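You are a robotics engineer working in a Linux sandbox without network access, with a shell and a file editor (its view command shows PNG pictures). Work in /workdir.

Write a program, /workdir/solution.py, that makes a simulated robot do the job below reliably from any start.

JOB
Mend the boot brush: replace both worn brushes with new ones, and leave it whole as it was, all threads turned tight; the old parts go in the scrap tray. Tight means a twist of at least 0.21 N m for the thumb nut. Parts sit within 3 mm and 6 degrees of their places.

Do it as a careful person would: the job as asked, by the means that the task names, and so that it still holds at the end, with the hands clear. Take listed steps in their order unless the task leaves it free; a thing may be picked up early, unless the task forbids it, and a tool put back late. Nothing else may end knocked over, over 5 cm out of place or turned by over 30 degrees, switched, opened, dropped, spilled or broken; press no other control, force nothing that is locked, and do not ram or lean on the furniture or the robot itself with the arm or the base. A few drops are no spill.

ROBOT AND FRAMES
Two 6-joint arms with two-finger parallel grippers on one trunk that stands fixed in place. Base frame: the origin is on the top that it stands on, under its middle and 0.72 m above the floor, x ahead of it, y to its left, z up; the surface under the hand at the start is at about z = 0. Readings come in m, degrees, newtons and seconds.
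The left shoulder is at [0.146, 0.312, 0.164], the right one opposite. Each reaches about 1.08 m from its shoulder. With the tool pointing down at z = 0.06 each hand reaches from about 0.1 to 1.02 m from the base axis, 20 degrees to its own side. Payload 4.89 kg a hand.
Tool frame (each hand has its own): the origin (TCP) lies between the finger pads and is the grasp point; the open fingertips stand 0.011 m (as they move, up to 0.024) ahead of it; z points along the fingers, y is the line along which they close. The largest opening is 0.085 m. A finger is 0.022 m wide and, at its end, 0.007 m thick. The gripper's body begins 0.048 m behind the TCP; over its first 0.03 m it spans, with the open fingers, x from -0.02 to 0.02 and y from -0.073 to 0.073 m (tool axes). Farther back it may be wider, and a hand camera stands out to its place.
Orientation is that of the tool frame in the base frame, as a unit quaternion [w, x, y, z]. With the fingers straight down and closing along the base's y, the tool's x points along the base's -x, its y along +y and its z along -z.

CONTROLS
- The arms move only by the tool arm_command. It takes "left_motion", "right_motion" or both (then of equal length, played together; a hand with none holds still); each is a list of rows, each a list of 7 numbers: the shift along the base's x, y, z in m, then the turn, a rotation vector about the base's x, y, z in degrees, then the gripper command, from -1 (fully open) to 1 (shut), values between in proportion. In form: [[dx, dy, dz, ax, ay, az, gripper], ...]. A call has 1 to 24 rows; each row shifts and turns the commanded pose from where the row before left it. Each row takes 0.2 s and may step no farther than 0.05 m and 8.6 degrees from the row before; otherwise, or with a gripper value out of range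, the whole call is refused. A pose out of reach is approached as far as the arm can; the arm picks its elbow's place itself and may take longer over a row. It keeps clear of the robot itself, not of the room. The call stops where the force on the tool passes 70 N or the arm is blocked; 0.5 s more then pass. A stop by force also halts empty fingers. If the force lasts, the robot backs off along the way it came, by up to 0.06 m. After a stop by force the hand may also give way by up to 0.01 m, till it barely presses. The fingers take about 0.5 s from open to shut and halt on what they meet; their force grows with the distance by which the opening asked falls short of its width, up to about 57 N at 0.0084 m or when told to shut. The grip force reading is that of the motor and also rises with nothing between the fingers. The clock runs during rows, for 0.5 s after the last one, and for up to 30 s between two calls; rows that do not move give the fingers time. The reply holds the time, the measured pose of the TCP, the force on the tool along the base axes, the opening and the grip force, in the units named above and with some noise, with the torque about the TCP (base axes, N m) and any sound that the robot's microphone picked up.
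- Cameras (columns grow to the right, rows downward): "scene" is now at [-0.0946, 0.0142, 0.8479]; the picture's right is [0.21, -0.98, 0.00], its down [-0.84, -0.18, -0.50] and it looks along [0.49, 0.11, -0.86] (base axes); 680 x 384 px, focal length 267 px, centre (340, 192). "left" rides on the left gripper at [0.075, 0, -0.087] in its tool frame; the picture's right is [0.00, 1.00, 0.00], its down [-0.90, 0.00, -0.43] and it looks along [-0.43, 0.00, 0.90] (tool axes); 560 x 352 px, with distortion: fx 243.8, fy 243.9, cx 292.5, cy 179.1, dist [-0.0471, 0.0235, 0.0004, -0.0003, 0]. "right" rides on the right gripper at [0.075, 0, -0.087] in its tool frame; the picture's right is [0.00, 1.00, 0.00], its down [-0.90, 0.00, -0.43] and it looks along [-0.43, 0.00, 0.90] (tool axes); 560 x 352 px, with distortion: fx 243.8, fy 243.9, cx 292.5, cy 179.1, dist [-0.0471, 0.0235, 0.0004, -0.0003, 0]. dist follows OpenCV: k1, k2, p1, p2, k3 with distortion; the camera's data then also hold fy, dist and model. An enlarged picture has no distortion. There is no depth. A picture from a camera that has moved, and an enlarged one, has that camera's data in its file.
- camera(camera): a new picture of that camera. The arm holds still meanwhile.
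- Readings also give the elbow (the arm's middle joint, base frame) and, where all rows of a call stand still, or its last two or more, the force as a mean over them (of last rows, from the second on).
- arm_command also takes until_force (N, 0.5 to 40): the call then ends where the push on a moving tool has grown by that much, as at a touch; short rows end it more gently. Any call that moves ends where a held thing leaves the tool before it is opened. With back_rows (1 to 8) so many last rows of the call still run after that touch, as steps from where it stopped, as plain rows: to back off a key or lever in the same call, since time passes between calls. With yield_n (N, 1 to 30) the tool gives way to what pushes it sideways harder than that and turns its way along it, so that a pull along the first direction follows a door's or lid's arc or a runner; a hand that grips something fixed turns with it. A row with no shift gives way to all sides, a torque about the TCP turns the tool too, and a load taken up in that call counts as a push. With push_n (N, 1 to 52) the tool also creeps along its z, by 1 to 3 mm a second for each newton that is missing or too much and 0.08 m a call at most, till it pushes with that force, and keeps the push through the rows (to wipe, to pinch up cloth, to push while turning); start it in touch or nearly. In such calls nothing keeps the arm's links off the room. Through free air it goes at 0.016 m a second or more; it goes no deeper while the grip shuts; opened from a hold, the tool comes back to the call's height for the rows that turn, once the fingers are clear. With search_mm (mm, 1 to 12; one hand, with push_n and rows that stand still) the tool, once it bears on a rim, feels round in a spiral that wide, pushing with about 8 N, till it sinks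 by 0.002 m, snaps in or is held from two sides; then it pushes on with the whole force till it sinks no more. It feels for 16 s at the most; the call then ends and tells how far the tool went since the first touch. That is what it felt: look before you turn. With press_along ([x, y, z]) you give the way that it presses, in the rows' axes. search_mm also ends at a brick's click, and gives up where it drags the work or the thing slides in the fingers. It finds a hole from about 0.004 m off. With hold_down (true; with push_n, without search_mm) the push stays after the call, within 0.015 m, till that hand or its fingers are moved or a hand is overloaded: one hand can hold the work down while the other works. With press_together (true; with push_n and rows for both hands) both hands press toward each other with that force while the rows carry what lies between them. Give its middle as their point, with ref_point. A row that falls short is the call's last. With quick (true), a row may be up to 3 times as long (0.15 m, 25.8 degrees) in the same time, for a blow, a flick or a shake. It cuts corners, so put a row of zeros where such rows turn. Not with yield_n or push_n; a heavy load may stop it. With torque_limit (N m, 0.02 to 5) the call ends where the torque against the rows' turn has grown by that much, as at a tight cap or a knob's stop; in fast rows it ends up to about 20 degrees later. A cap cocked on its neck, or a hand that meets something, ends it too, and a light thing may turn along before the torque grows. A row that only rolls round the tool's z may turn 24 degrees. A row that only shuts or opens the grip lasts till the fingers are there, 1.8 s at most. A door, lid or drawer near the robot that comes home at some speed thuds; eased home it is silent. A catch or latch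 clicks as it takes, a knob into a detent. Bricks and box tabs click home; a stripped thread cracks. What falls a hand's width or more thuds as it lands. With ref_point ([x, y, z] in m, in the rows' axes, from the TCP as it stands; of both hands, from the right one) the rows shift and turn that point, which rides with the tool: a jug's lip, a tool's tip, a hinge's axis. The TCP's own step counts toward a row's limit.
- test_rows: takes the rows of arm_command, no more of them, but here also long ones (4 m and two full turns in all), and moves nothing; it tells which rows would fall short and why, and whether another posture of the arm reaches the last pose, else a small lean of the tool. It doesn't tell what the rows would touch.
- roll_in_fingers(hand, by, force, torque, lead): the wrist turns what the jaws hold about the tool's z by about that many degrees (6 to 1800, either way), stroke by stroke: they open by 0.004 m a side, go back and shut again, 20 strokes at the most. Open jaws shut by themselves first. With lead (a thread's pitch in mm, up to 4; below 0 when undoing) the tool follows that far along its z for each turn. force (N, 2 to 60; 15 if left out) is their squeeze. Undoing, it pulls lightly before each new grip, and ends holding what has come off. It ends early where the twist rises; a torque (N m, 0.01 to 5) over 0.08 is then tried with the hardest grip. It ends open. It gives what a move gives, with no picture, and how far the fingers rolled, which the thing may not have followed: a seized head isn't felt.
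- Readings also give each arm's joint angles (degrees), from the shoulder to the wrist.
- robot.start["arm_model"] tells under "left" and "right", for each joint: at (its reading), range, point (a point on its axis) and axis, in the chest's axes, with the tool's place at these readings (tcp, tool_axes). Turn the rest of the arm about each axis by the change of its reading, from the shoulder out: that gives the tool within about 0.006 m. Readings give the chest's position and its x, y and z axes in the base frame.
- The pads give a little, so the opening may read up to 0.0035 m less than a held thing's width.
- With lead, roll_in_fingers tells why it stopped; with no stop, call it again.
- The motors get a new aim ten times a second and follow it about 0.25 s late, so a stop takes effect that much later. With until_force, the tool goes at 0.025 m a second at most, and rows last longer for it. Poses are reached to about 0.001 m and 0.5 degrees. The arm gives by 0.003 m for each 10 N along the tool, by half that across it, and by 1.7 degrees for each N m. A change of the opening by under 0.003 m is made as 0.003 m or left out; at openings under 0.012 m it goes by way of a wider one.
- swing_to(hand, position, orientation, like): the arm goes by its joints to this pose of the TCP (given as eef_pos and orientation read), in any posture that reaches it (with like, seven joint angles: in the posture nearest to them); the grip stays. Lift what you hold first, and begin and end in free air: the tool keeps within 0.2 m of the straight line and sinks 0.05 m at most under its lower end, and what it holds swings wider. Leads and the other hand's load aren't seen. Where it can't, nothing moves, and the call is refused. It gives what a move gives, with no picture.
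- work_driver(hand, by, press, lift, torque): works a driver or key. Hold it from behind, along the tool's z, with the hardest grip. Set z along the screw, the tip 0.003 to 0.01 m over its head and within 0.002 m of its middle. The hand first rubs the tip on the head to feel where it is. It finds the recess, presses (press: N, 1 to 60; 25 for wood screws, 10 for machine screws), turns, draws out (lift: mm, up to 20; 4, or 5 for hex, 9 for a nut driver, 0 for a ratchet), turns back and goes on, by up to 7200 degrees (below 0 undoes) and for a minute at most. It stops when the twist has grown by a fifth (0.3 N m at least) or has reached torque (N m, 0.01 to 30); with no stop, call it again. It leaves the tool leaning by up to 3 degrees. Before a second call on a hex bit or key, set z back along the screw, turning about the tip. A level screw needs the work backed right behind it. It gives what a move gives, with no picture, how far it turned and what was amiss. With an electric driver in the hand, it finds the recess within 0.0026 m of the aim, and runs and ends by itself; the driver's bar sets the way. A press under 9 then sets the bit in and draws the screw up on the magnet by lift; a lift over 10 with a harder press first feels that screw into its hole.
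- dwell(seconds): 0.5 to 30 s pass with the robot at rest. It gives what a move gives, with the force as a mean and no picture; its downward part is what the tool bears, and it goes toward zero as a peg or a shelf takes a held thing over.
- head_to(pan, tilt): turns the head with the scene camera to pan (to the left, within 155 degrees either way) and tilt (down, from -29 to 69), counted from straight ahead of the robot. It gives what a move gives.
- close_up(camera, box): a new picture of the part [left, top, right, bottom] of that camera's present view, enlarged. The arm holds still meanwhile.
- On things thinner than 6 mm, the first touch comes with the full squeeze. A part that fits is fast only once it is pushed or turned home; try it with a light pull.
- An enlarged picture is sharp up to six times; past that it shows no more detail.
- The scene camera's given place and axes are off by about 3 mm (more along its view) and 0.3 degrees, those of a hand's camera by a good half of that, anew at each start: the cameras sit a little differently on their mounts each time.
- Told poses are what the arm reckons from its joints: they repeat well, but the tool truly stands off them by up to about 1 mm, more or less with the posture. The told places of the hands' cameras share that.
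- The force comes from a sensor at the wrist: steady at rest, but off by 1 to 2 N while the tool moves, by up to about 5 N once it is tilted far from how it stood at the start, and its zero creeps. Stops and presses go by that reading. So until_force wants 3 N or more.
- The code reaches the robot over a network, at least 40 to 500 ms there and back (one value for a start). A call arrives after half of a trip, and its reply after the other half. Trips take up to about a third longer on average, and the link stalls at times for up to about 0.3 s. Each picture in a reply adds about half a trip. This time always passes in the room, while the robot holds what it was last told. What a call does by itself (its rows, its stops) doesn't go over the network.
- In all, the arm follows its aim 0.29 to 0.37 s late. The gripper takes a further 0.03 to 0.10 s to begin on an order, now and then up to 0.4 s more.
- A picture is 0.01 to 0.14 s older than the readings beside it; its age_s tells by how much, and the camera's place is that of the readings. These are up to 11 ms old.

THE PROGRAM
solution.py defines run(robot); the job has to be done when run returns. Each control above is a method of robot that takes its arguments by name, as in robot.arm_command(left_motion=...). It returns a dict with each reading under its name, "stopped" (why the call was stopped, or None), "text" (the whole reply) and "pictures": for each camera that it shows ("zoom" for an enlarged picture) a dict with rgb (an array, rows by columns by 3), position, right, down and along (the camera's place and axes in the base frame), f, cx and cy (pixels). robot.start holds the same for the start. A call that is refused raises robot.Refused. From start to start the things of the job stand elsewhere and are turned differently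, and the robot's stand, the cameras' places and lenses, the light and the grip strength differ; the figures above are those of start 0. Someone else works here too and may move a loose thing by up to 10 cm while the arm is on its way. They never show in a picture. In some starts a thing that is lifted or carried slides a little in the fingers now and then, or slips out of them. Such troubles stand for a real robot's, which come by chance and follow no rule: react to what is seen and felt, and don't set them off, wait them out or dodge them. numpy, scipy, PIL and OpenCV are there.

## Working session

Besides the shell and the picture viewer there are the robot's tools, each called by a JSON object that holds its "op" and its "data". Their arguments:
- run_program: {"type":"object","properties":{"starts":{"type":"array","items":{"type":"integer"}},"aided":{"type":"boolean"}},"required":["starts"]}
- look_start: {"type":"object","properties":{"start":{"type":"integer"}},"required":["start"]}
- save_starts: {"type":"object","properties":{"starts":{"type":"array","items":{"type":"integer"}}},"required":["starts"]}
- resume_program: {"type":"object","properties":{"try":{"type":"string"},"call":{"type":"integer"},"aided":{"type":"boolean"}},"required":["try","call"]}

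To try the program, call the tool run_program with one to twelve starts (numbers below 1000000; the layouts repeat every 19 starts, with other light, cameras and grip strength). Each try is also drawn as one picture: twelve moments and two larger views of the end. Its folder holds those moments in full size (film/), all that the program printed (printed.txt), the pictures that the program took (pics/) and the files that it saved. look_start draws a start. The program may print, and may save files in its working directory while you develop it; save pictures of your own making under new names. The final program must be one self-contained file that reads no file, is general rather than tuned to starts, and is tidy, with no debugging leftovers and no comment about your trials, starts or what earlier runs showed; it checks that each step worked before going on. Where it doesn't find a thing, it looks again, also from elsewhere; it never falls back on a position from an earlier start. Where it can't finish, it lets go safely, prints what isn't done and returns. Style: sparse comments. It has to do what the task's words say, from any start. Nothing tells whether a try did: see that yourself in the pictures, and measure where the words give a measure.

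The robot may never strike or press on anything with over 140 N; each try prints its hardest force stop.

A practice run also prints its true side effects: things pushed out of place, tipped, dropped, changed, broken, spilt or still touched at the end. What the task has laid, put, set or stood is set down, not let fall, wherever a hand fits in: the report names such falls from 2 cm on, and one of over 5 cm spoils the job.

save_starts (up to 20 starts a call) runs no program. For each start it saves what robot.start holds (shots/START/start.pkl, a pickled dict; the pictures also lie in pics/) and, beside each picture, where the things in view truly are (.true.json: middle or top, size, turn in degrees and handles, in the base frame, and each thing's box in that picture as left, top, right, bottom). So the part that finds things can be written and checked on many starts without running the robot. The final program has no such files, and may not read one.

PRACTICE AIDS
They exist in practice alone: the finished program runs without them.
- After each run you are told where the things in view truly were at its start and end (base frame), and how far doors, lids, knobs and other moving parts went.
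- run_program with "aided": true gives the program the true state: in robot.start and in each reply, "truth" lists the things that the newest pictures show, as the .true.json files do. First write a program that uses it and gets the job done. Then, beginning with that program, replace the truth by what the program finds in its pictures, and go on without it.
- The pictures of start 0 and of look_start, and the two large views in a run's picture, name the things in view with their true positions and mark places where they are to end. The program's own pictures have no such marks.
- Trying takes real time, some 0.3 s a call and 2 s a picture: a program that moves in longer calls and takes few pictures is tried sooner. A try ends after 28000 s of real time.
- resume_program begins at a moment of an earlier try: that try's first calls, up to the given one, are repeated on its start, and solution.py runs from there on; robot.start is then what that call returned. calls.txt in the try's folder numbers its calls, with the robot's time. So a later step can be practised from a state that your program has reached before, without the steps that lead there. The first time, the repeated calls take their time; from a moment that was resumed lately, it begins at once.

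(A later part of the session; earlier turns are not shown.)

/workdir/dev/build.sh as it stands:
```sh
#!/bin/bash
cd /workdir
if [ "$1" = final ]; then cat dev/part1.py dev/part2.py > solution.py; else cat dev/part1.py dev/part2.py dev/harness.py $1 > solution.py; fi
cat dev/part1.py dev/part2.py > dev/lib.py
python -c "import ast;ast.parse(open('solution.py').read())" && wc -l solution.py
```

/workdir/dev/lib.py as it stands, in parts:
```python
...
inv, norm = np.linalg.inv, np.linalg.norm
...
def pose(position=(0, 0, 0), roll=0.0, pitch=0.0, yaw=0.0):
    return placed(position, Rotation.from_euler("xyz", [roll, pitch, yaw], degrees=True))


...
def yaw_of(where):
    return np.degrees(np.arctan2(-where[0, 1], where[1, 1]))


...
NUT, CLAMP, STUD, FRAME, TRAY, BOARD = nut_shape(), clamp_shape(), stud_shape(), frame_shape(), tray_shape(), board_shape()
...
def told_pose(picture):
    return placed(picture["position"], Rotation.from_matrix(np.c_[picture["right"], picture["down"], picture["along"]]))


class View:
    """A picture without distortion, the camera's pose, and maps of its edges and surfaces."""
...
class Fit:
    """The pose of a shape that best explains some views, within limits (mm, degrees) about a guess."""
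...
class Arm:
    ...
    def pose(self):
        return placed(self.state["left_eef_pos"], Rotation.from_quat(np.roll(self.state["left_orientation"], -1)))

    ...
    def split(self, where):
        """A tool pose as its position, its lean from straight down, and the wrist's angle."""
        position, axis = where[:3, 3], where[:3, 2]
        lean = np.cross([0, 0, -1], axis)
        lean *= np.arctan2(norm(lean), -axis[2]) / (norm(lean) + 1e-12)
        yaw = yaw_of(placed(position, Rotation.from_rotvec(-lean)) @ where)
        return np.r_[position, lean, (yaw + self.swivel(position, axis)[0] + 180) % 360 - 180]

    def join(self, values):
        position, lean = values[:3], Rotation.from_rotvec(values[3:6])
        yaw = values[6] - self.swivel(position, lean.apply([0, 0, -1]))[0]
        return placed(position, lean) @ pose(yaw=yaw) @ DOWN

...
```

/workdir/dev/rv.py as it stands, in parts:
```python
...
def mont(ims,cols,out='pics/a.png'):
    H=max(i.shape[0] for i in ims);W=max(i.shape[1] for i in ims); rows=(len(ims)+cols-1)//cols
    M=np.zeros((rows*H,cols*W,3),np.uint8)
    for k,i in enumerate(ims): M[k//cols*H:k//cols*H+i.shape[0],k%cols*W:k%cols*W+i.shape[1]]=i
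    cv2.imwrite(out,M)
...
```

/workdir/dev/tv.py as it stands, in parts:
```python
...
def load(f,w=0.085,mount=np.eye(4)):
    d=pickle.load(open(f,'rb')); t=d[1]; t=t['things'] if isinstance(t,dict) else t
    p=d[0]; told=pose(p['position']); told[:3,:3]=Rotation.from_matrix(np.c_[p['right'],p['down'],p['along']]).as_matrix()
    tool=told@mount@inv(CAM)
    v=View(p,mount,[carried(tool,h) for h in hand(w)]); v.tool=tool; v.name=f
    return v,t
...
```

{"op": "resume_program", "data": {"try": "029_start48", "call": 766, "aided": true}}

```text
start 48: the program ran to its end; ended at 1850 s after 284 calls; force stops 0; side effects: none; picture: runs/031_start48/film.png
truly, at the start (base frame, m): boot brush frame middle [0.37, 0.21, 0.063], turned -90.0 degrees; new brush middle [0.401, 0.505, 0.026], turned -96.0 degrees; new brush middle [0.37, 0.418, 0.026], turned -90.0 degrees; clamp frame middle [0.377, 0.21, 0.097], turned -90.0 degrees; thumb nut middle [0.312, 0.306, 0.111], turned -90.0 degrees; thumb nut middle [0.428, 0.306, 0.111], turned -90.0 degrees; thumb nut middle [0.312, 0.114, 0.111], turned -90.0 degrees; thumb nut middle [0.428, 0.114, 0.111], turned -90.0 degrees; worn brush middle [0.37, 0.292, 0.074], turned -90.0 degrees; worn brush middle [0.37, 0.128, 0.074], turned 90.0 degrees; scrub scrap top [0.37, -0.27, 0.013], turned -90.0 degrees; repair work board middle [0.37, 0.095, 0.005], turned -90.0 degrees; boot brush leaflet middle [0.65, 0.095, 0.133], turned -90.0 degrees; scrap tray middle [0.37, -0.27, 0.022], turned -90.0 degrees
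truly, at the end (base frame, m): boot brush frame middle [0.369, 0.209, 0.063], turned -90.0 degrees; new brush middle [0.371, 0.291, 0.074], turned -90.0 degrees; new brush middle [0.369, 0.126, 0.074], turned 90.0 degrees; clamp frame middle [0.377, 0.208, 0.097], turned -90.0 degrees; thumb nut middle [0.312, 0.305, 0.111], turned 141.0 degrees; thumb nut middle [0.428, 0.304, 0.111], turned -52.0 degrees; thumb nut middle [0.311, 0.113, 0.111], turned -26.0 degrees; thumb nut middle [0.427, 0.112, 0.111], turned -56.0 degrees; worn brush middle [0.369, -0.234, 0.03], turned -90.0 degrees; worn brush middle [0.372, -0.309, 0.03], turned 90.0 degrees; scrub scrap top [0.37, -0.271, 0.013], turned -90.0 degrees; repair work board middle [0.37, 0.094, 0.005], turned -90.0 degrees; boot brush leaflet middle [0.65, 0.095, 0.133], turned -90.0 degrees
[0.311, 0.113] ended at -25.0 | 26:0.00 23:0.02 19:0.01 16:0.15 14:-0.17 11:-0.21 8:0.08 6:0.15 5:-0.03 5:0.13 5:-0.22 5:-0.02 6:-0.38 6:-0.35 6:0.28 4:0.42 2:0.39 -1:0.55
[0.427, 0.112] ended at -60.0 | 22:-0.08 23:-0.11 21:0.12 19:-0.10 16:-0.05 14:0.01 11:0.42 9:0.16 7:0.14 4:0.51
[0.428, 0.305] ended at -54.0 | 47:0.03 44:0.03 41:0.04 38:0.03 35:0.03 32:0.03 29:0.03 26:0.02 23:0.00 20:0.08 18:0.00 15:0.20 13:-0.21 13:0.03 14:-0.22 15:-0.07 14:-0.12 11:-0.02 9:0.04 7:0.33 4:0.42 2:0.25
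[0.312, 0.305] ended at 137.0 | 20:-0.14 18:-0.08 17:0.08 18:-0.19 19:-0.16 19:-0.12 16:-0.09 14:0.14 11:0.18 9:0.07 6:0.11 4:0.51
```

```bash
cd /workdir && dev/build.sh final && cmp solution.py dev/final_029.py && echo same
```

```text
1337 solution.py
same
```

{"op": "run_program", "data": {"starts": [50,51,52,53,54,55]}}

```text
start 50: the program ran to its end; ended at 1469 s after 764 calls; force stops 0; side effects: none; picture: runs/032_start50/film.png
truly, at the start (base frame, m): boot brush frame middle [0.37, 0.21, 0.063], turned -90.0 degrees; new brush middle [0.355, 0.583, 0.024], turned 14.0 degrees; new brush middle [0.363, 0.415, 0.026], turned 116.0 degrees; clamp frame middle [0.377, 0.21, 0.097], turned -90.0 degrees; thumb nut middle [0.312, 0.306, 0.111], turned -90.0 degrees; thumb nut middle [0.428, 0.306, 0.111], turned -90.0 degrees; thumb nut middle [0.312, 0.114, 0.111], turned -90.0 degrees; thumb nut middle [0.428, 0.114, 0.111], turned -90.0 degrees; worn brush middle [0.37, 0.292, 0.074], turned -90.0 degrees; worn brush middle [0.37, 0.128, 0.074], turned 90.0 degrees; scrub scrap top [0.37, -0.27, 0.013], turned -90.0 degrees; repair work board middle [0.37, 0.095, 0.005], turned -90.0 degrees; boot brush leaflet middle [0.656, 0.118, 0.133], turned -90.0 degrees; scrap tray middle [0.37, -0.27, 0.022], turned -90.0 degrees
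truly, at the end (base frame, m): boot brush frame middle [0.369, 0.21, 0.063], turned -90.0 degrees; new brush middle [0.369, 0.127, 0.074], turned 90.0 degrees; new brush middle [0.37, 0.291, 0.074], turned -90.0 degrees; clamp frame middle [0.377, 0.21, 0.097], turned -90.0 degrees; thumb nut middle [0.312, 0.306, 0.111], turned 153.0 degrees; thumb nut middle [0.428, 0.305, 0.111], turned -175.0 degrees; thumb nut middle [0.311, 0.114, 0.111], turned 4.0 degrees; thumb nut middle [0.427, 0.113, 0.111], turned -27.0 degrees; worn brush middle [0.372, -0.234, 0.03], turned -90.0 degrees; worn brush middle [0.37, -0.31, 0.03], turned 90.0 degrees; scrub scrap top [0.371, -0.27, 0.013], turned -90.0 degrees; hall light switch middle [0.837, 0.73, 0.43], turned to 16.0 degrees (shut 0.0, open 16.0)
truly, parts that move: folding table key drawer slides from 0 (shut) to 456 (open) mm: 0 at the start, 0 to 0 on the way, 0 at the end; hall light switch turns from 0 (shut) to 16 (open) degrees: 16 at the start, 16 to 16 on the way, 16 at the end
The boot brush is mended.

start 51: the program ran to its end; ended at 1612 s after 769 calls; force stops 0; side effects: none; picture: runs/032_start51/film.png
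truly, at the start (base frame, m): boot brush frame middle [0.37, 0.21, 0.063], turned -90.0 degrees; new brush middle [0.407, 0.574, 0.025], turned 150.0 degrees; new brush middle [0.399, 0.408, 0.026], turned -85.0 degrees; clamp frame middle [0.377, 0.21, 0.097], turned -90.0 degrees; thumb nut middle [0.312, 0.306, 0.111], turned -90.0 degrees; thumb nut middle [0.428, 0.306, 0.111], turned -90.0 degrees; thumb nut middle [0.312, 0.114, 0.111], turned -90.0 degrees; thumb nut middle [0.428, 0.114, 0.111], turned -90.0 degrees; worn brush middle [0.37, 0.292, 0.074], turned -90.0 degrees; worn brush middle [0.37, 0.128, 0.074], turned 90.0 degrees; scrub scrap top [0.37, -0.27, 0.013], turned -90.0 degrees; repair work board middle [0.37, 0.095, 0.005], turned -90.0 degrees; boot brush leaflet middle [0.65, 0.095, 0.133], turned -90.0 degrees; scrap tray middle [0.37, -0.27, 0.022], turned -90.0 degrees
truly, at the end (base frame, m): boot brush frame middle [0.37, 0.21, 0.063], turned -90.0 degrees; new brush middle [0.371, 0.128, 0.074], turned 90.0 degrees; new brush middle [0.371, 0.292, 0.074], turned -90.0 degrees; clamp frame middle [0.377, 0.211, 0.097], turned -90.0 degrees; thumb nut middle [0.312, 0.306, 0.111], turned 122.0 degrees; thumb nut middle [0.428, 0.307, 0.111], turned -176.0 degrees; thumb nut middle [0.312, 0.114, 0.111], turned -22.0 degrees; thumb nut middle [0.428, 0.115, 0.111], turned -28.0 degrees; worn brush middle [0.373, -0.234, 0.03], turned -90.0 degrees; worn brush middle [0.372, -0.309, 0.03], turned 90.0 degrees; scrub scrap top [0.371, -0.27, 0.013], turned -90.0 degrees
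truly, parts that move: folding table key drawer slides from 0 (shut) to 456 (open) mm: 0 at the start, 0 to 0 on the way, 0 at the end
Trying again: the thumb nut isn't where it was.
The boot brush is mended.

start 52: the program ran to its end; ended at 1506 s after 727 calls; force stops 0; side effects: none; picture: runs/032_start52/film.png
truly, at the start (base frame, m): boot brush frame middle [0.37, 0.21, 0.063], turned -90.0 degrees; new brush middle [0.367, 0.539, 0.026], turned -76.0 degrees; new brush middle [0.451, 0.408, 0.026], turned 97.0 degrees; clamp frame middle [0.377, 0.21, 0.097], turned -90.0 degrees; thumb nut middle [0.312, 0.306, 0.111], turned -90.0 degrees; thumb nut middle [0.428, 0.306, 0.111], turned -90.0 degrees; thumb nut middle [0.312, 0.114, 0.111], turned -90.0 degrees; thumb nut middle [0.428, 0.114, 0.111], turned -90.0 degrees; worn brush middle [0.37, 0.292, 0.074], turned -90.0 degrees; worn brush middle [0.37, 0.128, 0.074], turned 90.0 degrees; scrub scrap top [0.37, -0.27, 0.013], turned -90.0 degrees; repair work board middle [0.37, 0.095, 0.005], turned -90.0 degrees; boot brush leaflet middle [0.65, 0.095, 0.133], turned -90.0 degrees; scrap tray middle [0.37, -0.27, 0.022], turned -90.0 degrees
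truly, at the end (base frame, m): boot brush frame middle [0.37, 0.209, 0.063], turned -90.0 degrees; new brush middle [0.37, 0.127, 0.074], turned 90.0 degrees; new brush middle [0.37, 0.292, 0.074], turned -90.0 degrees; clamp frame middle [0.377, 0.209, 0.097], turned -90.0 degrees; thumb nut middle [0.312, 0.305, 0.111], turned 152.0 degrees; thumb nut middle [0.428, 0.305, 0.111], turned -53.0 degrees; thumb nut middle [0.312, 0.113, 0.111], turned -24.0 degrees; thumb nut middle [0.428, 0.113, 0.111], turned -27.0 degrees; worn brush middle [0.372, -0.231, 0.03], turned -89.0 degrees; worn brush middle [0.367, -0.306, 0.03], turned 90.0 degrees; scrub scrap top [0.371, -0.271, 0.013], turned -90.0 degrees; guest towel middle [0.518, 0.99, 0.143], its own corners [[0.304, 1.148, 0.143], [0.301, 0.847, 0.143], [0.724, 0.839, 0.143], [0.727, 1.139, 0.143]], 100% lying open
truly, parts that move: folding table key drawer slides from 0 (shut) to 456 (open) mm: 0 at the start, 0 to 0 on the way, 0 at the end
The boot brush is mended.

start 53: the program ran to its end; ended at 1531 s after 764 calls; force stops 0; side effects: none; picture: runs/032_start53/film.png
truly, at the start (base frame, m): boot brush frame middle [0.37, 0.21, 0.063], turned -90.0 degrees; new brush middle [0.384, 0.596, 0.02], turned 82.0 degrees; new brush middle [0.479, 0.437, 0.026], turned -97.0 degrees; clamp frame middle [0.377, 0.21, 0.097], turned -90.0 degrees; thumb nut middle [0.312, 0.306, 0.111], turned -90.0 degrees; thumb nut middle [0.428, 0.306, 0.111], turned -90.0 degrees; thumb nut middle [0.312, 0.114, 0.111], turned -90.0 degrees; thumb nut middle [0.428, 0.114, 0.111], turned -90.0 degrees; worn brush middle [0.37, 0.292, 0.074], turned -90.0 degrees; worn brush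 middle [0.37, 0.128, 0.074], turned 90.0 degrees; scrub scrap top [0.37, -0.27, 0.013], turned -90.0 degrees; repair work board middle [0.37, 0.095, 0.005], turned -90.0 degrees; hall light switch middle [0.837, 0.73, 0.43], turned to 16.0 degrees (shut 0.0, open 16.0); boot brush leaflet middle [0.65, 0.095, 0.133], turned -90.0 degrees; guest towel middle [0.518, 0.99, 0.143], its own corners [[0.304, 1.148, 0.143], [0.301, 0.847, 0.143], [0.724, 0.839, 0.143], [0.727, 1.139, 0.143]], 100% lying open
truly, at the end (base frame, m): boot brush frame middle [0.369, 0.209, 0.063], turned -90.0 degrees; new brush middle [0.37, 0.292, 0.074], turned -90.0 degrees; new brush middle [0.369, 0.126, 0.074], turned 90.0 degrees; clamp frame middle [0.376, 0.209, 0.097], turned -90.0 degrees; thumb nut middle [0.312, 0.305, 0.111], turned 154.0 degrees; thumb nut middle [0.428, 0.305, 0.111], turned -177.0 degrees; thumb nut middle [0.311, 0.113, 0.111], turned 4.0 degrees; thumb nut middle [0.427, 0.113, 0.111], turned -26.0 degrees; worn brush middle [0.371, -0.233, 0.03], turned -90.0 degrees; worn brush middle [0.369, -0.308, 0.03], turned 90.0 degrees; scrub scrap top [0.37, -0.271, 0.013], turned -90.0 degrees; hall light switch middle [0.837, 0.73, 0.43], turned to 16.0 degrees (shut 0.0, open 16.0)
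truly, parts that move: hall light switch turns from 0 (shut) to 16 (open) degrees: 16 at the start, 16 to 16 on the way, 16 at the end; folding table key drawer slides from 0 (shut) to 456 (open) mm: 0 at the start, 0 to 0 on the way, 0 at the end
The boot brush is mended.

start 54: the program ran to its end; ended at 1592 s after 778 calls; force stops 0; side effects: none; picture: runs/032_start54/film.png
truly, at the start (base frame, m): boot brush frame middle [0.37, 0.21, 0.063], turned -90.0 degrees; new brush middle [0.327, 0.577, 0.025], turned -130.0 degrees; new brush middle [0.481, 0.413, 0.026], turned -70.0 degrees; clamp frame middle [0.377, 0.21, 0.097], turned -90.0 degrees; thumb nut middle [0.312, 0.306, 0.111], turned -90.0 degrees; thumb nut middle [0.428, 0.306, 0.111], turned -90.0 degrees; thumb nut middle [0.312, 0.114, 0.111], turned -90.0 degrees; thumb nut middle [0.428, 0.114, 0.111], turned -90.0 degrees; worn brush middle [0.37, 0.292, 0.074], turned -90.0 degrees; worn brush middle [0.37, 0.128, 0.074], turned 90.0 degrees; scrub scrap top [0.37, -0.27, 0.013], turned -90.0 degrees; boot brush leaflet middle [0.65, 0.095, 0.133], turned -90.0 degrees; repair work board middle [0.37, 0.095, 0.005], turned -90.0 degrees; scrap tray middle [0.37, -0.27, 0.022], turned -90.0 degrees; welcome tray middle [0.64, -0.335, 0.014], turned 0.0 degrees
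truly, at the end (base frame, m): boot brush frame middle [0.369, 0.211, 0.063], turned -90.0 degrees; new brush middle [0.369, 0.129, 0.074], turned 90.0 degrees; new brush middle [0.369, 0.293, 0.074], turned -90.0 degrees; clamp frame middle [0.376, 0.21, 0.097], turned -89.0 degrees; thumb nut middle [0.311, 0.307, 0.111], turned -177.0 degrees; thumb nut middle [0.427, 0.307, 0.111], turned -174.0 degrees; thumb nut middle [0.311, 0.115, 0.111], turned 5.0 degrees; thumb nut middle [0.427, 0.115, 0.111], turned -27.0 degrees; worn brush middle [0.371, -0.232, 0.03], turned -90.0 degrees; worn brush middle [0.362, -0.308, 0.03], turned 90.0 degrees; scrub scrap top [0.37, -0.27, 0.013], turned -90.0 degrees
The boot brush is mended.

start 55: the program ran to its end; ended at 1725 s after 714 calls; force stops 0; side effects: none; picture: runs/032_start55/film.png
truly, at the start (base frame, m): boot brush frame middle [0.37, 0.21, 0.063], turned -90.0 degrees; new brush middle [0.326, 0.539, 0.026], turned 79.0 degrees; new brush middle [0.396, 0.403, 0.026], turned -65.0 degrees; clamp frame middle [0.377, 0.21, 0.097], turned -90.0 degrees; thumb nut middle [0.312, 0.306, 0.111], turned -90.0 degrees; thumb nut middle [0.428, 0.306, 0.111], turned -90.0 degrees; thumb nut middle [0.312, 0.114, 0.111], turned -90.0 degrees; thumb nut middle [0.428, 0.114, 0.111], turned -90.0 degrees; worn brush middle [0.37, 0.292, 0.074], turned -90.0 degrees; worn brush middle [0.37, 0.128, 0.074], turned 90.0 degrees; scrub scrap top [0.37, -0.27, 0.013], turned -90.0 degrees; boot brush leaflet middle [0.65, 0.095, 0.133], turned -90.0 degrees; entrance door lever middle [0.767, -0.241, 0.36], turned to -0.0 degrees (shut 0.0, open 35.0); repair work board middle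 [0.37, 0.095, 0.005], turned -90.0 degrees; scrap tray middle [0.37, -0.27, 0.022], turned -90.0 degrees; welcome tray middle [0.64, -0.335, 0.014], turned 0.0 degrees
truly, at the end (base frame, m): boot brush frame middle [0.368, 0.208, 0.063], turned -90.0 degrees; new brush middle [0.368, 0.125, 0.074], turned 90.0 degrees; new brush middle [0.369, 0.29, 0.074], turned -90.0 degrees; clamp frame middle [0.375, 0.207, 0.097], turned -90.0 degrees; thumb nut middle [0.31, 0.304, 0.111], turned 122.0 degrees; thumb nut middle [0.426, 0.304, 0.111], turned 125.0 degrees; thumb nut middle [0.311, 0.112, 0.111], turned 5.0 degrees; thumb nut middle [0.427, 0.112, 0.111], turned -28.0 degrees; worn brush middle [0.37, -0.233, 0.03], turned -89.0 degrees; worn brush middle [0.37, -0.308, 0.03], turned 90.0 degrees; scrub scrap top [0.37, -0.272, 0.013], turned -90.0 degrees
truly, parts that move: entrance door lever turns from 0 (shut) to 35 (open) degrees: -0 at the start, -0 to -0 on the way, -0 at the end; folding table key drawer slides from 0 (shut) to 456 (open) mm: 0 at the start, 0 to 0 on the way, 0 at the end
The boot brush is mended.
```

```bash
cd /workdir && cat > dev/t18.py <<'P'
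import os; os.chdir('/workdir')
from rv import *
import json
seats=np.array([[.312,.114],[.428,.114],[.428,.306],[.312,.306]])
for run in sys.argv[1:]:
    seq=[]
    for f in sorted(glob.glob(f'runs/{run}/pics/*_zoom.json'))[::-1][:44]:
        j=json.load(open(f)); j['rgb']=cv2.imread(f[:-5]+'.png')[:,:,::-1]; v=View(j,told_pose(j))
        ray=v.pose[:3,:3]@np.r_[(v.size/2-v.centre)/v.f,1]; p=v.pose[:3,3]+ray*(.112-v.pose[2,3])/ray[2]
        k=norm(seats-p[:2],axis=1).argmin()
        if not seq or seq[-1][0]!=k:
            if len(seq)==4: break
            seq.append((k,[]))
        F=Fit(NUT,[v],pose([*seats[k],.112]),[10,10,5,1,1,15],800); seq[-1][1].insert(0,yaw_of(F.pose))
    out=[]
    for k,y in seq[::-1]:
        y=y[1:] if len(y)%2 else y[2:]
        y=y[-8:]; d=[(a-b+6)%30-6 for a,b in zip(y[::2],y[1::2])]
        out.append(f'{sum(d):.0f}'+'('+','.join(f'{x:.0f}' for x in d)+')')
    print(run,*out,flush=True)
P
(timeout 560 python dev/t18.py 029_start4{4,5,6,7,8,9} > /tmp/a.txt 2>&1 & timeout 560 python dev/t18.py 032_start5{0,1,2,3,4,5} > /tmp/b.txt 2>&1; wait); cat /tmp/a.txt /tmp/b.txt
python - <<'P'
import glob,json,sys,cv2,numpy as np
sys.path.insert(0,'/workdir/dev')
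from rv import mont
ims=[]
for run in ('029_start47','032_start51'):
    fs=sorted(glob.glob(f'/workdir/runs/{run}/pics/*.json')); fs=[f for f in fs if not f.split('/')[-1].startswith('000')]
    P=[np.array(json.load(open(f))['position']) for f in fs]
    k=[i for i,p in enumerate(P) if abs(p[2]-.5)<.01][2]
    low=[i for i in range(k) if P[i][2]<.19 and abs(P[i][0]-.26)<.1 and P[i][1]<.12]
    for i in (k-1,k+1):
        im=cv2.imread(fs[i][:-5]+'.png'); cv2.putText(im,run+' '+fs[i].split('/')[-1][:3],(3,14),0,.5,(255,255,255),2); ims.append(im)
mont(ims,2,'/workdir/pics/a.png')
P
```

```text
029_start44 14(3,-0,5,6) 17(5,6,7) 12(1,5,7) 15(5,5,5)
029_start45 13(3,0,5,5) 14(3,0,4,7) 12(1,4,7,1) 12(0,4,6,1)
029_start46 12(0,4,8) 14(3,-0,5,6) 12(0,5,6,2) 13(0,4,5,3)
029_start47 14(4,-0,3,8) 14(4,-0,4,6) 11(0,5,7) 12(0,4,7)
029_start48 12(0,5,7) 15(5,5,5) 14(4,5,5) 12(5,5,3)
029_start49 14(0,5,7,3) 14(4,-0,4,6) 11(0,4,7) 12(0,5,7)
032_start50 14(3,-0,4,6) 15(5,-0,3,7) 12(0,5,6,1) 11(0,4,7)
032_start51 12(0,4,7) 15(4,-0,4,7) 11(0,5,6) 14(5,5,4)
032_start52 13(0,4,7,1) 13(4,6,3) 11(0,4,6,1) 11(-0,4,7,1)
032_start53 14(4,-0,3,7) 15(2,0,5,7) 11(-0,5,7) 12(0,4,7)
032_start54 12(2,0,4,6) 13(2,-0,5,6) 13(1,5,6,2) 13(2,1,5,5)
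032_start55 14(3,0,4,7) 16(4,5,7) 11(0,4,7) 12(4,5,2,1)
```

View /workdir/pics/a.png

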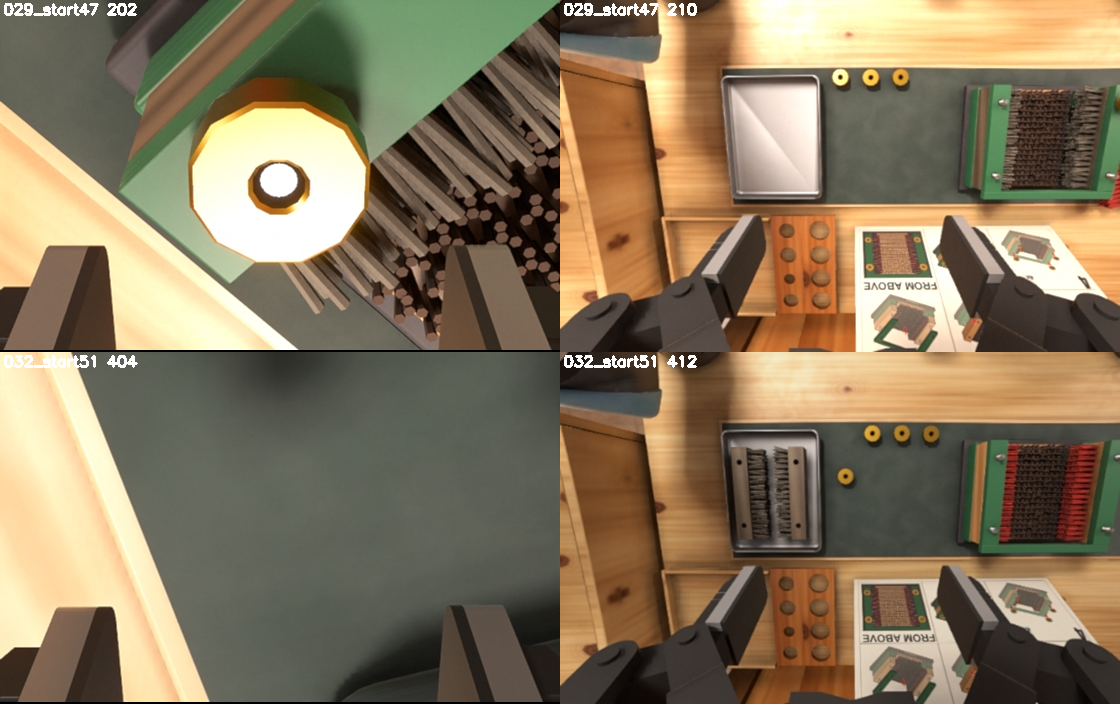

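View /workdir/runs/032_start55/film.png

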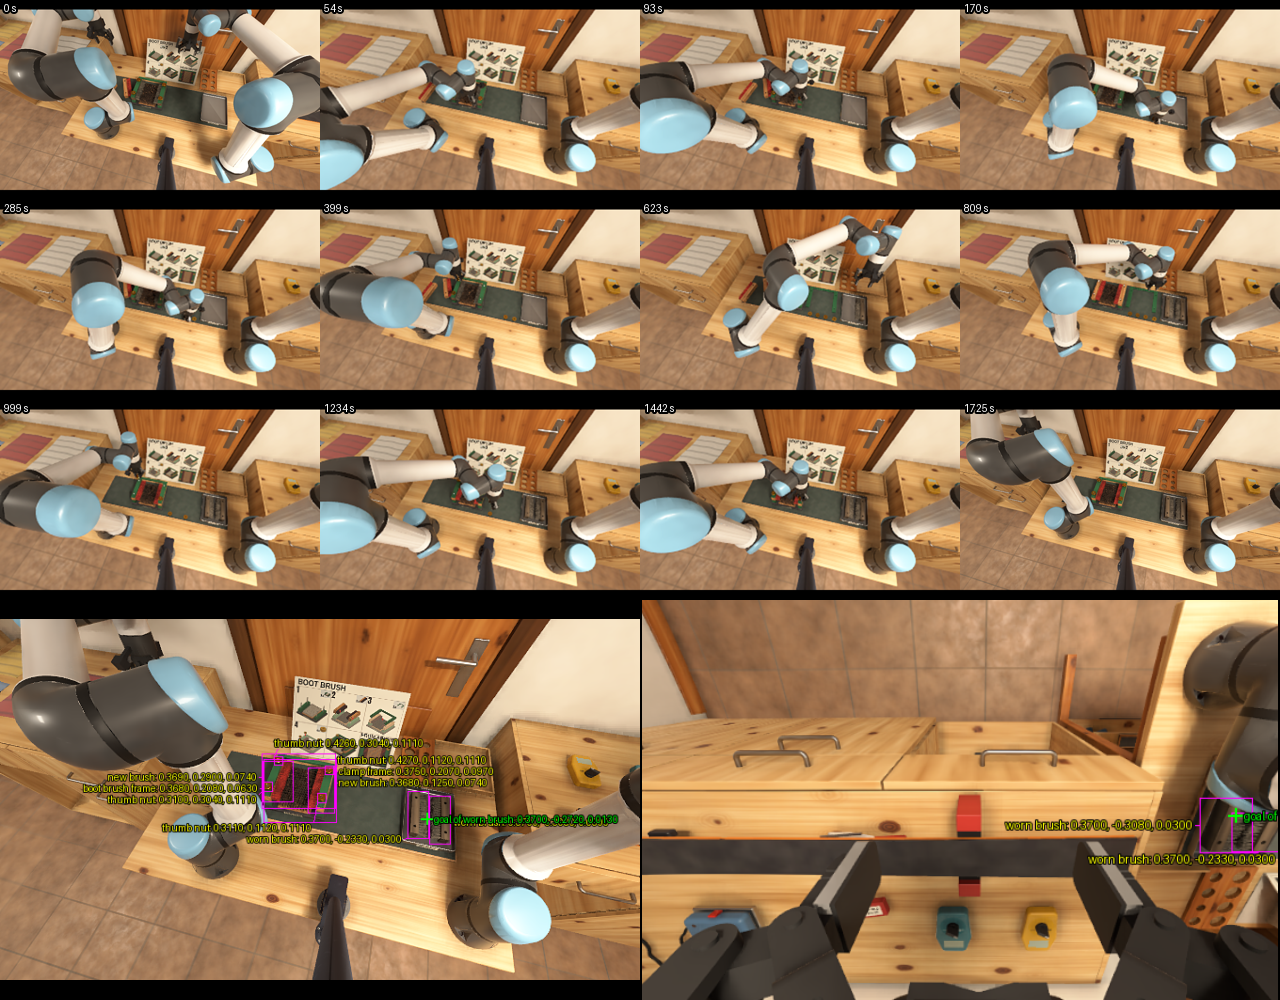

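```bash
cd /workdir && cat > dev/t19.py <<'P'
import os; os.chdir('/workdir')
from rv import *
import json
res=[]
for run in sys.argv[1:]:
    vals=[]
    for f in sorted(glob.glob(f'runs/{run}/pics/*_zoom.json')):
        j=json.load(open(f)); im=cv2.imread(f[:-5]+'.png')[:,:,::-1]
        white=(im[116:236,220:340].min(2)>215).mean()
        if white<0.12 or abs(j['position'][2]-.266)<.006: continue
        j['rgb']=im; v=View(j,told_pose(j)); ray=v.pose[:3,:3]@np.r_[(v.size/2-v.centre)/v.f,1]
        best=None
        for z in (.112,.017,.135,.055):
            p=v.pose[:3,3]+ray*(z-v.pose[2,3])/ray[2]
            if not 0.1<norm(p-v.pose[:3,3])<0.22: continue
            F=Fit(NUT,[v],pose(p),[12,12,14,1,1,15],1500)
            if best is None or F.value>best.value: best=F
        if best: vals.append((best.value,best.edge,best.look,white,f.split('/')[-1][:3]))
    vals.sort(); print(run,len(vals),*[f'{n}: {v:.2f} e{e:.2f} l{l:.2f} w{w:.2f} |' for v,e,l,w,n in vals[:3]],flush=True)
P
(timeout 560 python dev/t19.py 029_start4{7,4,5,6,8,9} 021_start3{6,7} > /tmp/a.txt 2>&1 & timeout 560 python dev/t19.py 032_start5{0,1,2,3,4,5} 021_start3{8,9} > /tmp/b.txt 2>&1; wait); cat /tmp/a.txt /tmp/b.txt; ls runs/029_start47/pics | awk -F_ '$1>200&&$1<245' | grep png | tr '\n' ' '
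```

```text
029_start47 2 041: 0.90 e0.84 l0.13 w0.54 | 440: 0.93 e0.83 l0.20 w0.16 |
029_start44 1 041: 0.97 e0.82 l0.30 w0.22 |
029_start45 2 395: 0.86 e0.80 l0.12 w0.61 | 040: 0.92 e0.86 l0.12 w0.35 |
029_start46 2 398: 0.89 e0.84 l0.11 w0.22 | 041: 0.92 e0.86 l0.12 w0.26 |
029_start48 2 039: 0.93 e0.88 l0.09 w0.40 | 468: 0.93 e0.88 l0.10 w0.80 |
029_start49 2 039: 0.91 e0.85 l0.12 w0.48 | 403: 0.91 e0.81 l0.20 w0.79 |
021_start36 2 408: 0.93 e0.89 l0.08 w0.75 | 042: 0.98 e0.90 l0.15 w0.15 |
021_start37 2 463: 0.86 e0.74 l0.25 w0.69 | 039: 0.90 e0.83 l0.14 w0.47 |
032_start50 1 039: 0.93 e0.87 l0.12 w0.47 |
032_start51 1 040: 0.90 e0.84 l0.11 w0.36 |
032_start52 2 400: 0.84 e0.82 l0.05 w0.72 | 039: 0.89 e0.85 l0.07 w0.16 |
032_start53 2 039: 0.89 e0.83 l0.12 w0.55 | 446: 0.89 e0.83 l0.13 w0.18 |
032_start54 1 039: 0.95 e0.81 l0.29 w0.15 |
032_start55 2 401: 0.84 e0.76 l0.15 w0.65 | 042: 0.88 e0.82 l0.13 w0.45 |
021_start38 1 042: 0.91 e0.86 l0.10 w0.16 |
021_start39 2 041: 0.87 e0.81 l0.12 w0.62 | 396: 0.93 e0.79 l0.28 w0.78 |
202_zoom.png 208_left.png 210_left.png 215_left.png 217_left.png 220_zoom.png 222_zoom.png 224_zoom.png 229_zoom.png 234_zoom.png 236_zoom.png 
```

```bash
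cd /workdir && cmp solution.py dev/final_029.py && echo same && wc -l solution.py && python3 -m py_compile solution.py && echo compiles && grep -nE "open\(|pickle|np\.load|imread|truth|json|imwrite|\.save\(" solution.py | head; grep -n "#" solution.py | head -60; ls
```

```text
same
1337 solution.py
compiles
17:# ---------------------------------------------------------------- poses (4 x 4)
61:# ---------------------------------------------------------------- shapes
63:# Hue (degrees), saturation, value and roughness of each kind of surface.
98:        self.edges = np.zeros((0, 4, 3))  # point, direction, normals of the two faces
99:        self.faces = np.zeros((0, 2, 3))  # point, normal
179:# The sizes of the product's parts.
236:# ---------------------------------------------------------------- pictures
452:        breadth = np.linalg.eigvalsh(normals.T * matched @ normals)[0] / (matched.sum() + 1e-9)  # 0 for parallel lines
480:# ---------------------------------------------------------------- the arm
638:# ---------------------------------------------------------------- the things
643:    sure: float  # the least value of a fit that counts as a find
644:    twins: tuple = ()  # turns that leave the part looking the same
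645:    grasps: tuple = ()  # cost, width between the jaws, and the tool's pose in the part's axes
646:    rests: tuple = ()  # the ways in which it can lie, the right one first
647:    tilts: tuple = ()  # ways to set it down that bring it nearer to the right one
716:# ---------------------------------------------------------------- the job
719:TOUCHING, BEARING = 0.1, 0.38  # peaks of the twist on a nut, N m
720:PRELOAD_TURN = 13  # degrees past bearing; each adds about 0.02 N m
738:    # ---- looking
924:    # ---- moving
977:    # ---- handling
1153:    # ---- nuts
1206:    # ---- the steps
__pycache__
dev
pics
runs
shots
solution.py
start0
```

```bash
cd /workdir && ls runs | tail -16; for s in 44 45 46 47 48 49 50 51 52 53 54 55; do d=$(ls -d runs/*_start$s 2>/dev/null | tail -1); echo "== $d"; cat $d/printed.txt | head -12; done
```

```text
026_start42
026_start43
028_start41
029_start44
029_start45
029_start46
029_start47
029_start48
029_start49
031_start48
032_start50
032_start51
032_start52
032_start53
032_start54
032_start55
== runs/029_start44
The boot brush is mended.
== runs/029_start45
The boot brush is mended.
== runs/029_start46
The boot brush is mended.
== runs/029_start47
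Trying again: the thumb nut isn't where it was.
The boot brush is mended.
== runs/031_start48
[0.311, 0.113] ended at -25.0 | 26:0.00 23:0.02 19:0.01 16:0.15 14:-0.17 11:-0.21 8:0.08 6:0.15 5:-0.03 5:0.13 5:-0.22 5:-0.02 6:-0.38 6:-0.35 6:0.28 4:0.42 2:0.39 -1:0.55
[0.427, 0.112] ended at -60.0 | 22:-0.08 23:-0.11 21:0.12 19:-0.10 16:-0.05 14:0.01 11:0.42 9:0.16 7:0.14 4:0.51
[0.428, 0.305] ended at -54.0 | 47:0.03 44:0.03 41:0.04 38:0.03 35:0.03 32:0.03 29:0.03 26:0.02 23:0.00 20:0.08 18:0.00 15:0.20 13:-0.21 13:0.03 14:-0.22 15:-0.07 14:-0.12 11:-0.02 9:0.04 7:0.33 4:0.42 2:0.25
[0.312, 0.305] ended at 137.0 | 20:-0.14 18:-0.08 17:0.08 18:-0.19 19:-0.16 19:-0.12 16:-0.09 14:0.14 11:0.18 9:0.07 6:0.11 4:0.51
== runs/029_start49
The boot brush is mended.
== runs/032_start50
The boot brush is mended.
== runs/032_start51
Trying again: the thumb nut isn't where it was.
The boot brush is mended.
== runs/032_start52
The boot brush is mended.
== runs/032_start53
The boot brush is mended.
== runs/032_start54
The boot brush is mended.
== runs/032_start55
The boot brush is mended.
```

```bash
cd /workdir && cat runs/029_start48/printed.txt; ls runs/029_start48
```

```text
Trying again: the worn brush slipped out of the fingers.
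The boot brush is mended.
calls.txt
film
film.png
pics
printed.txt
solution.py
```

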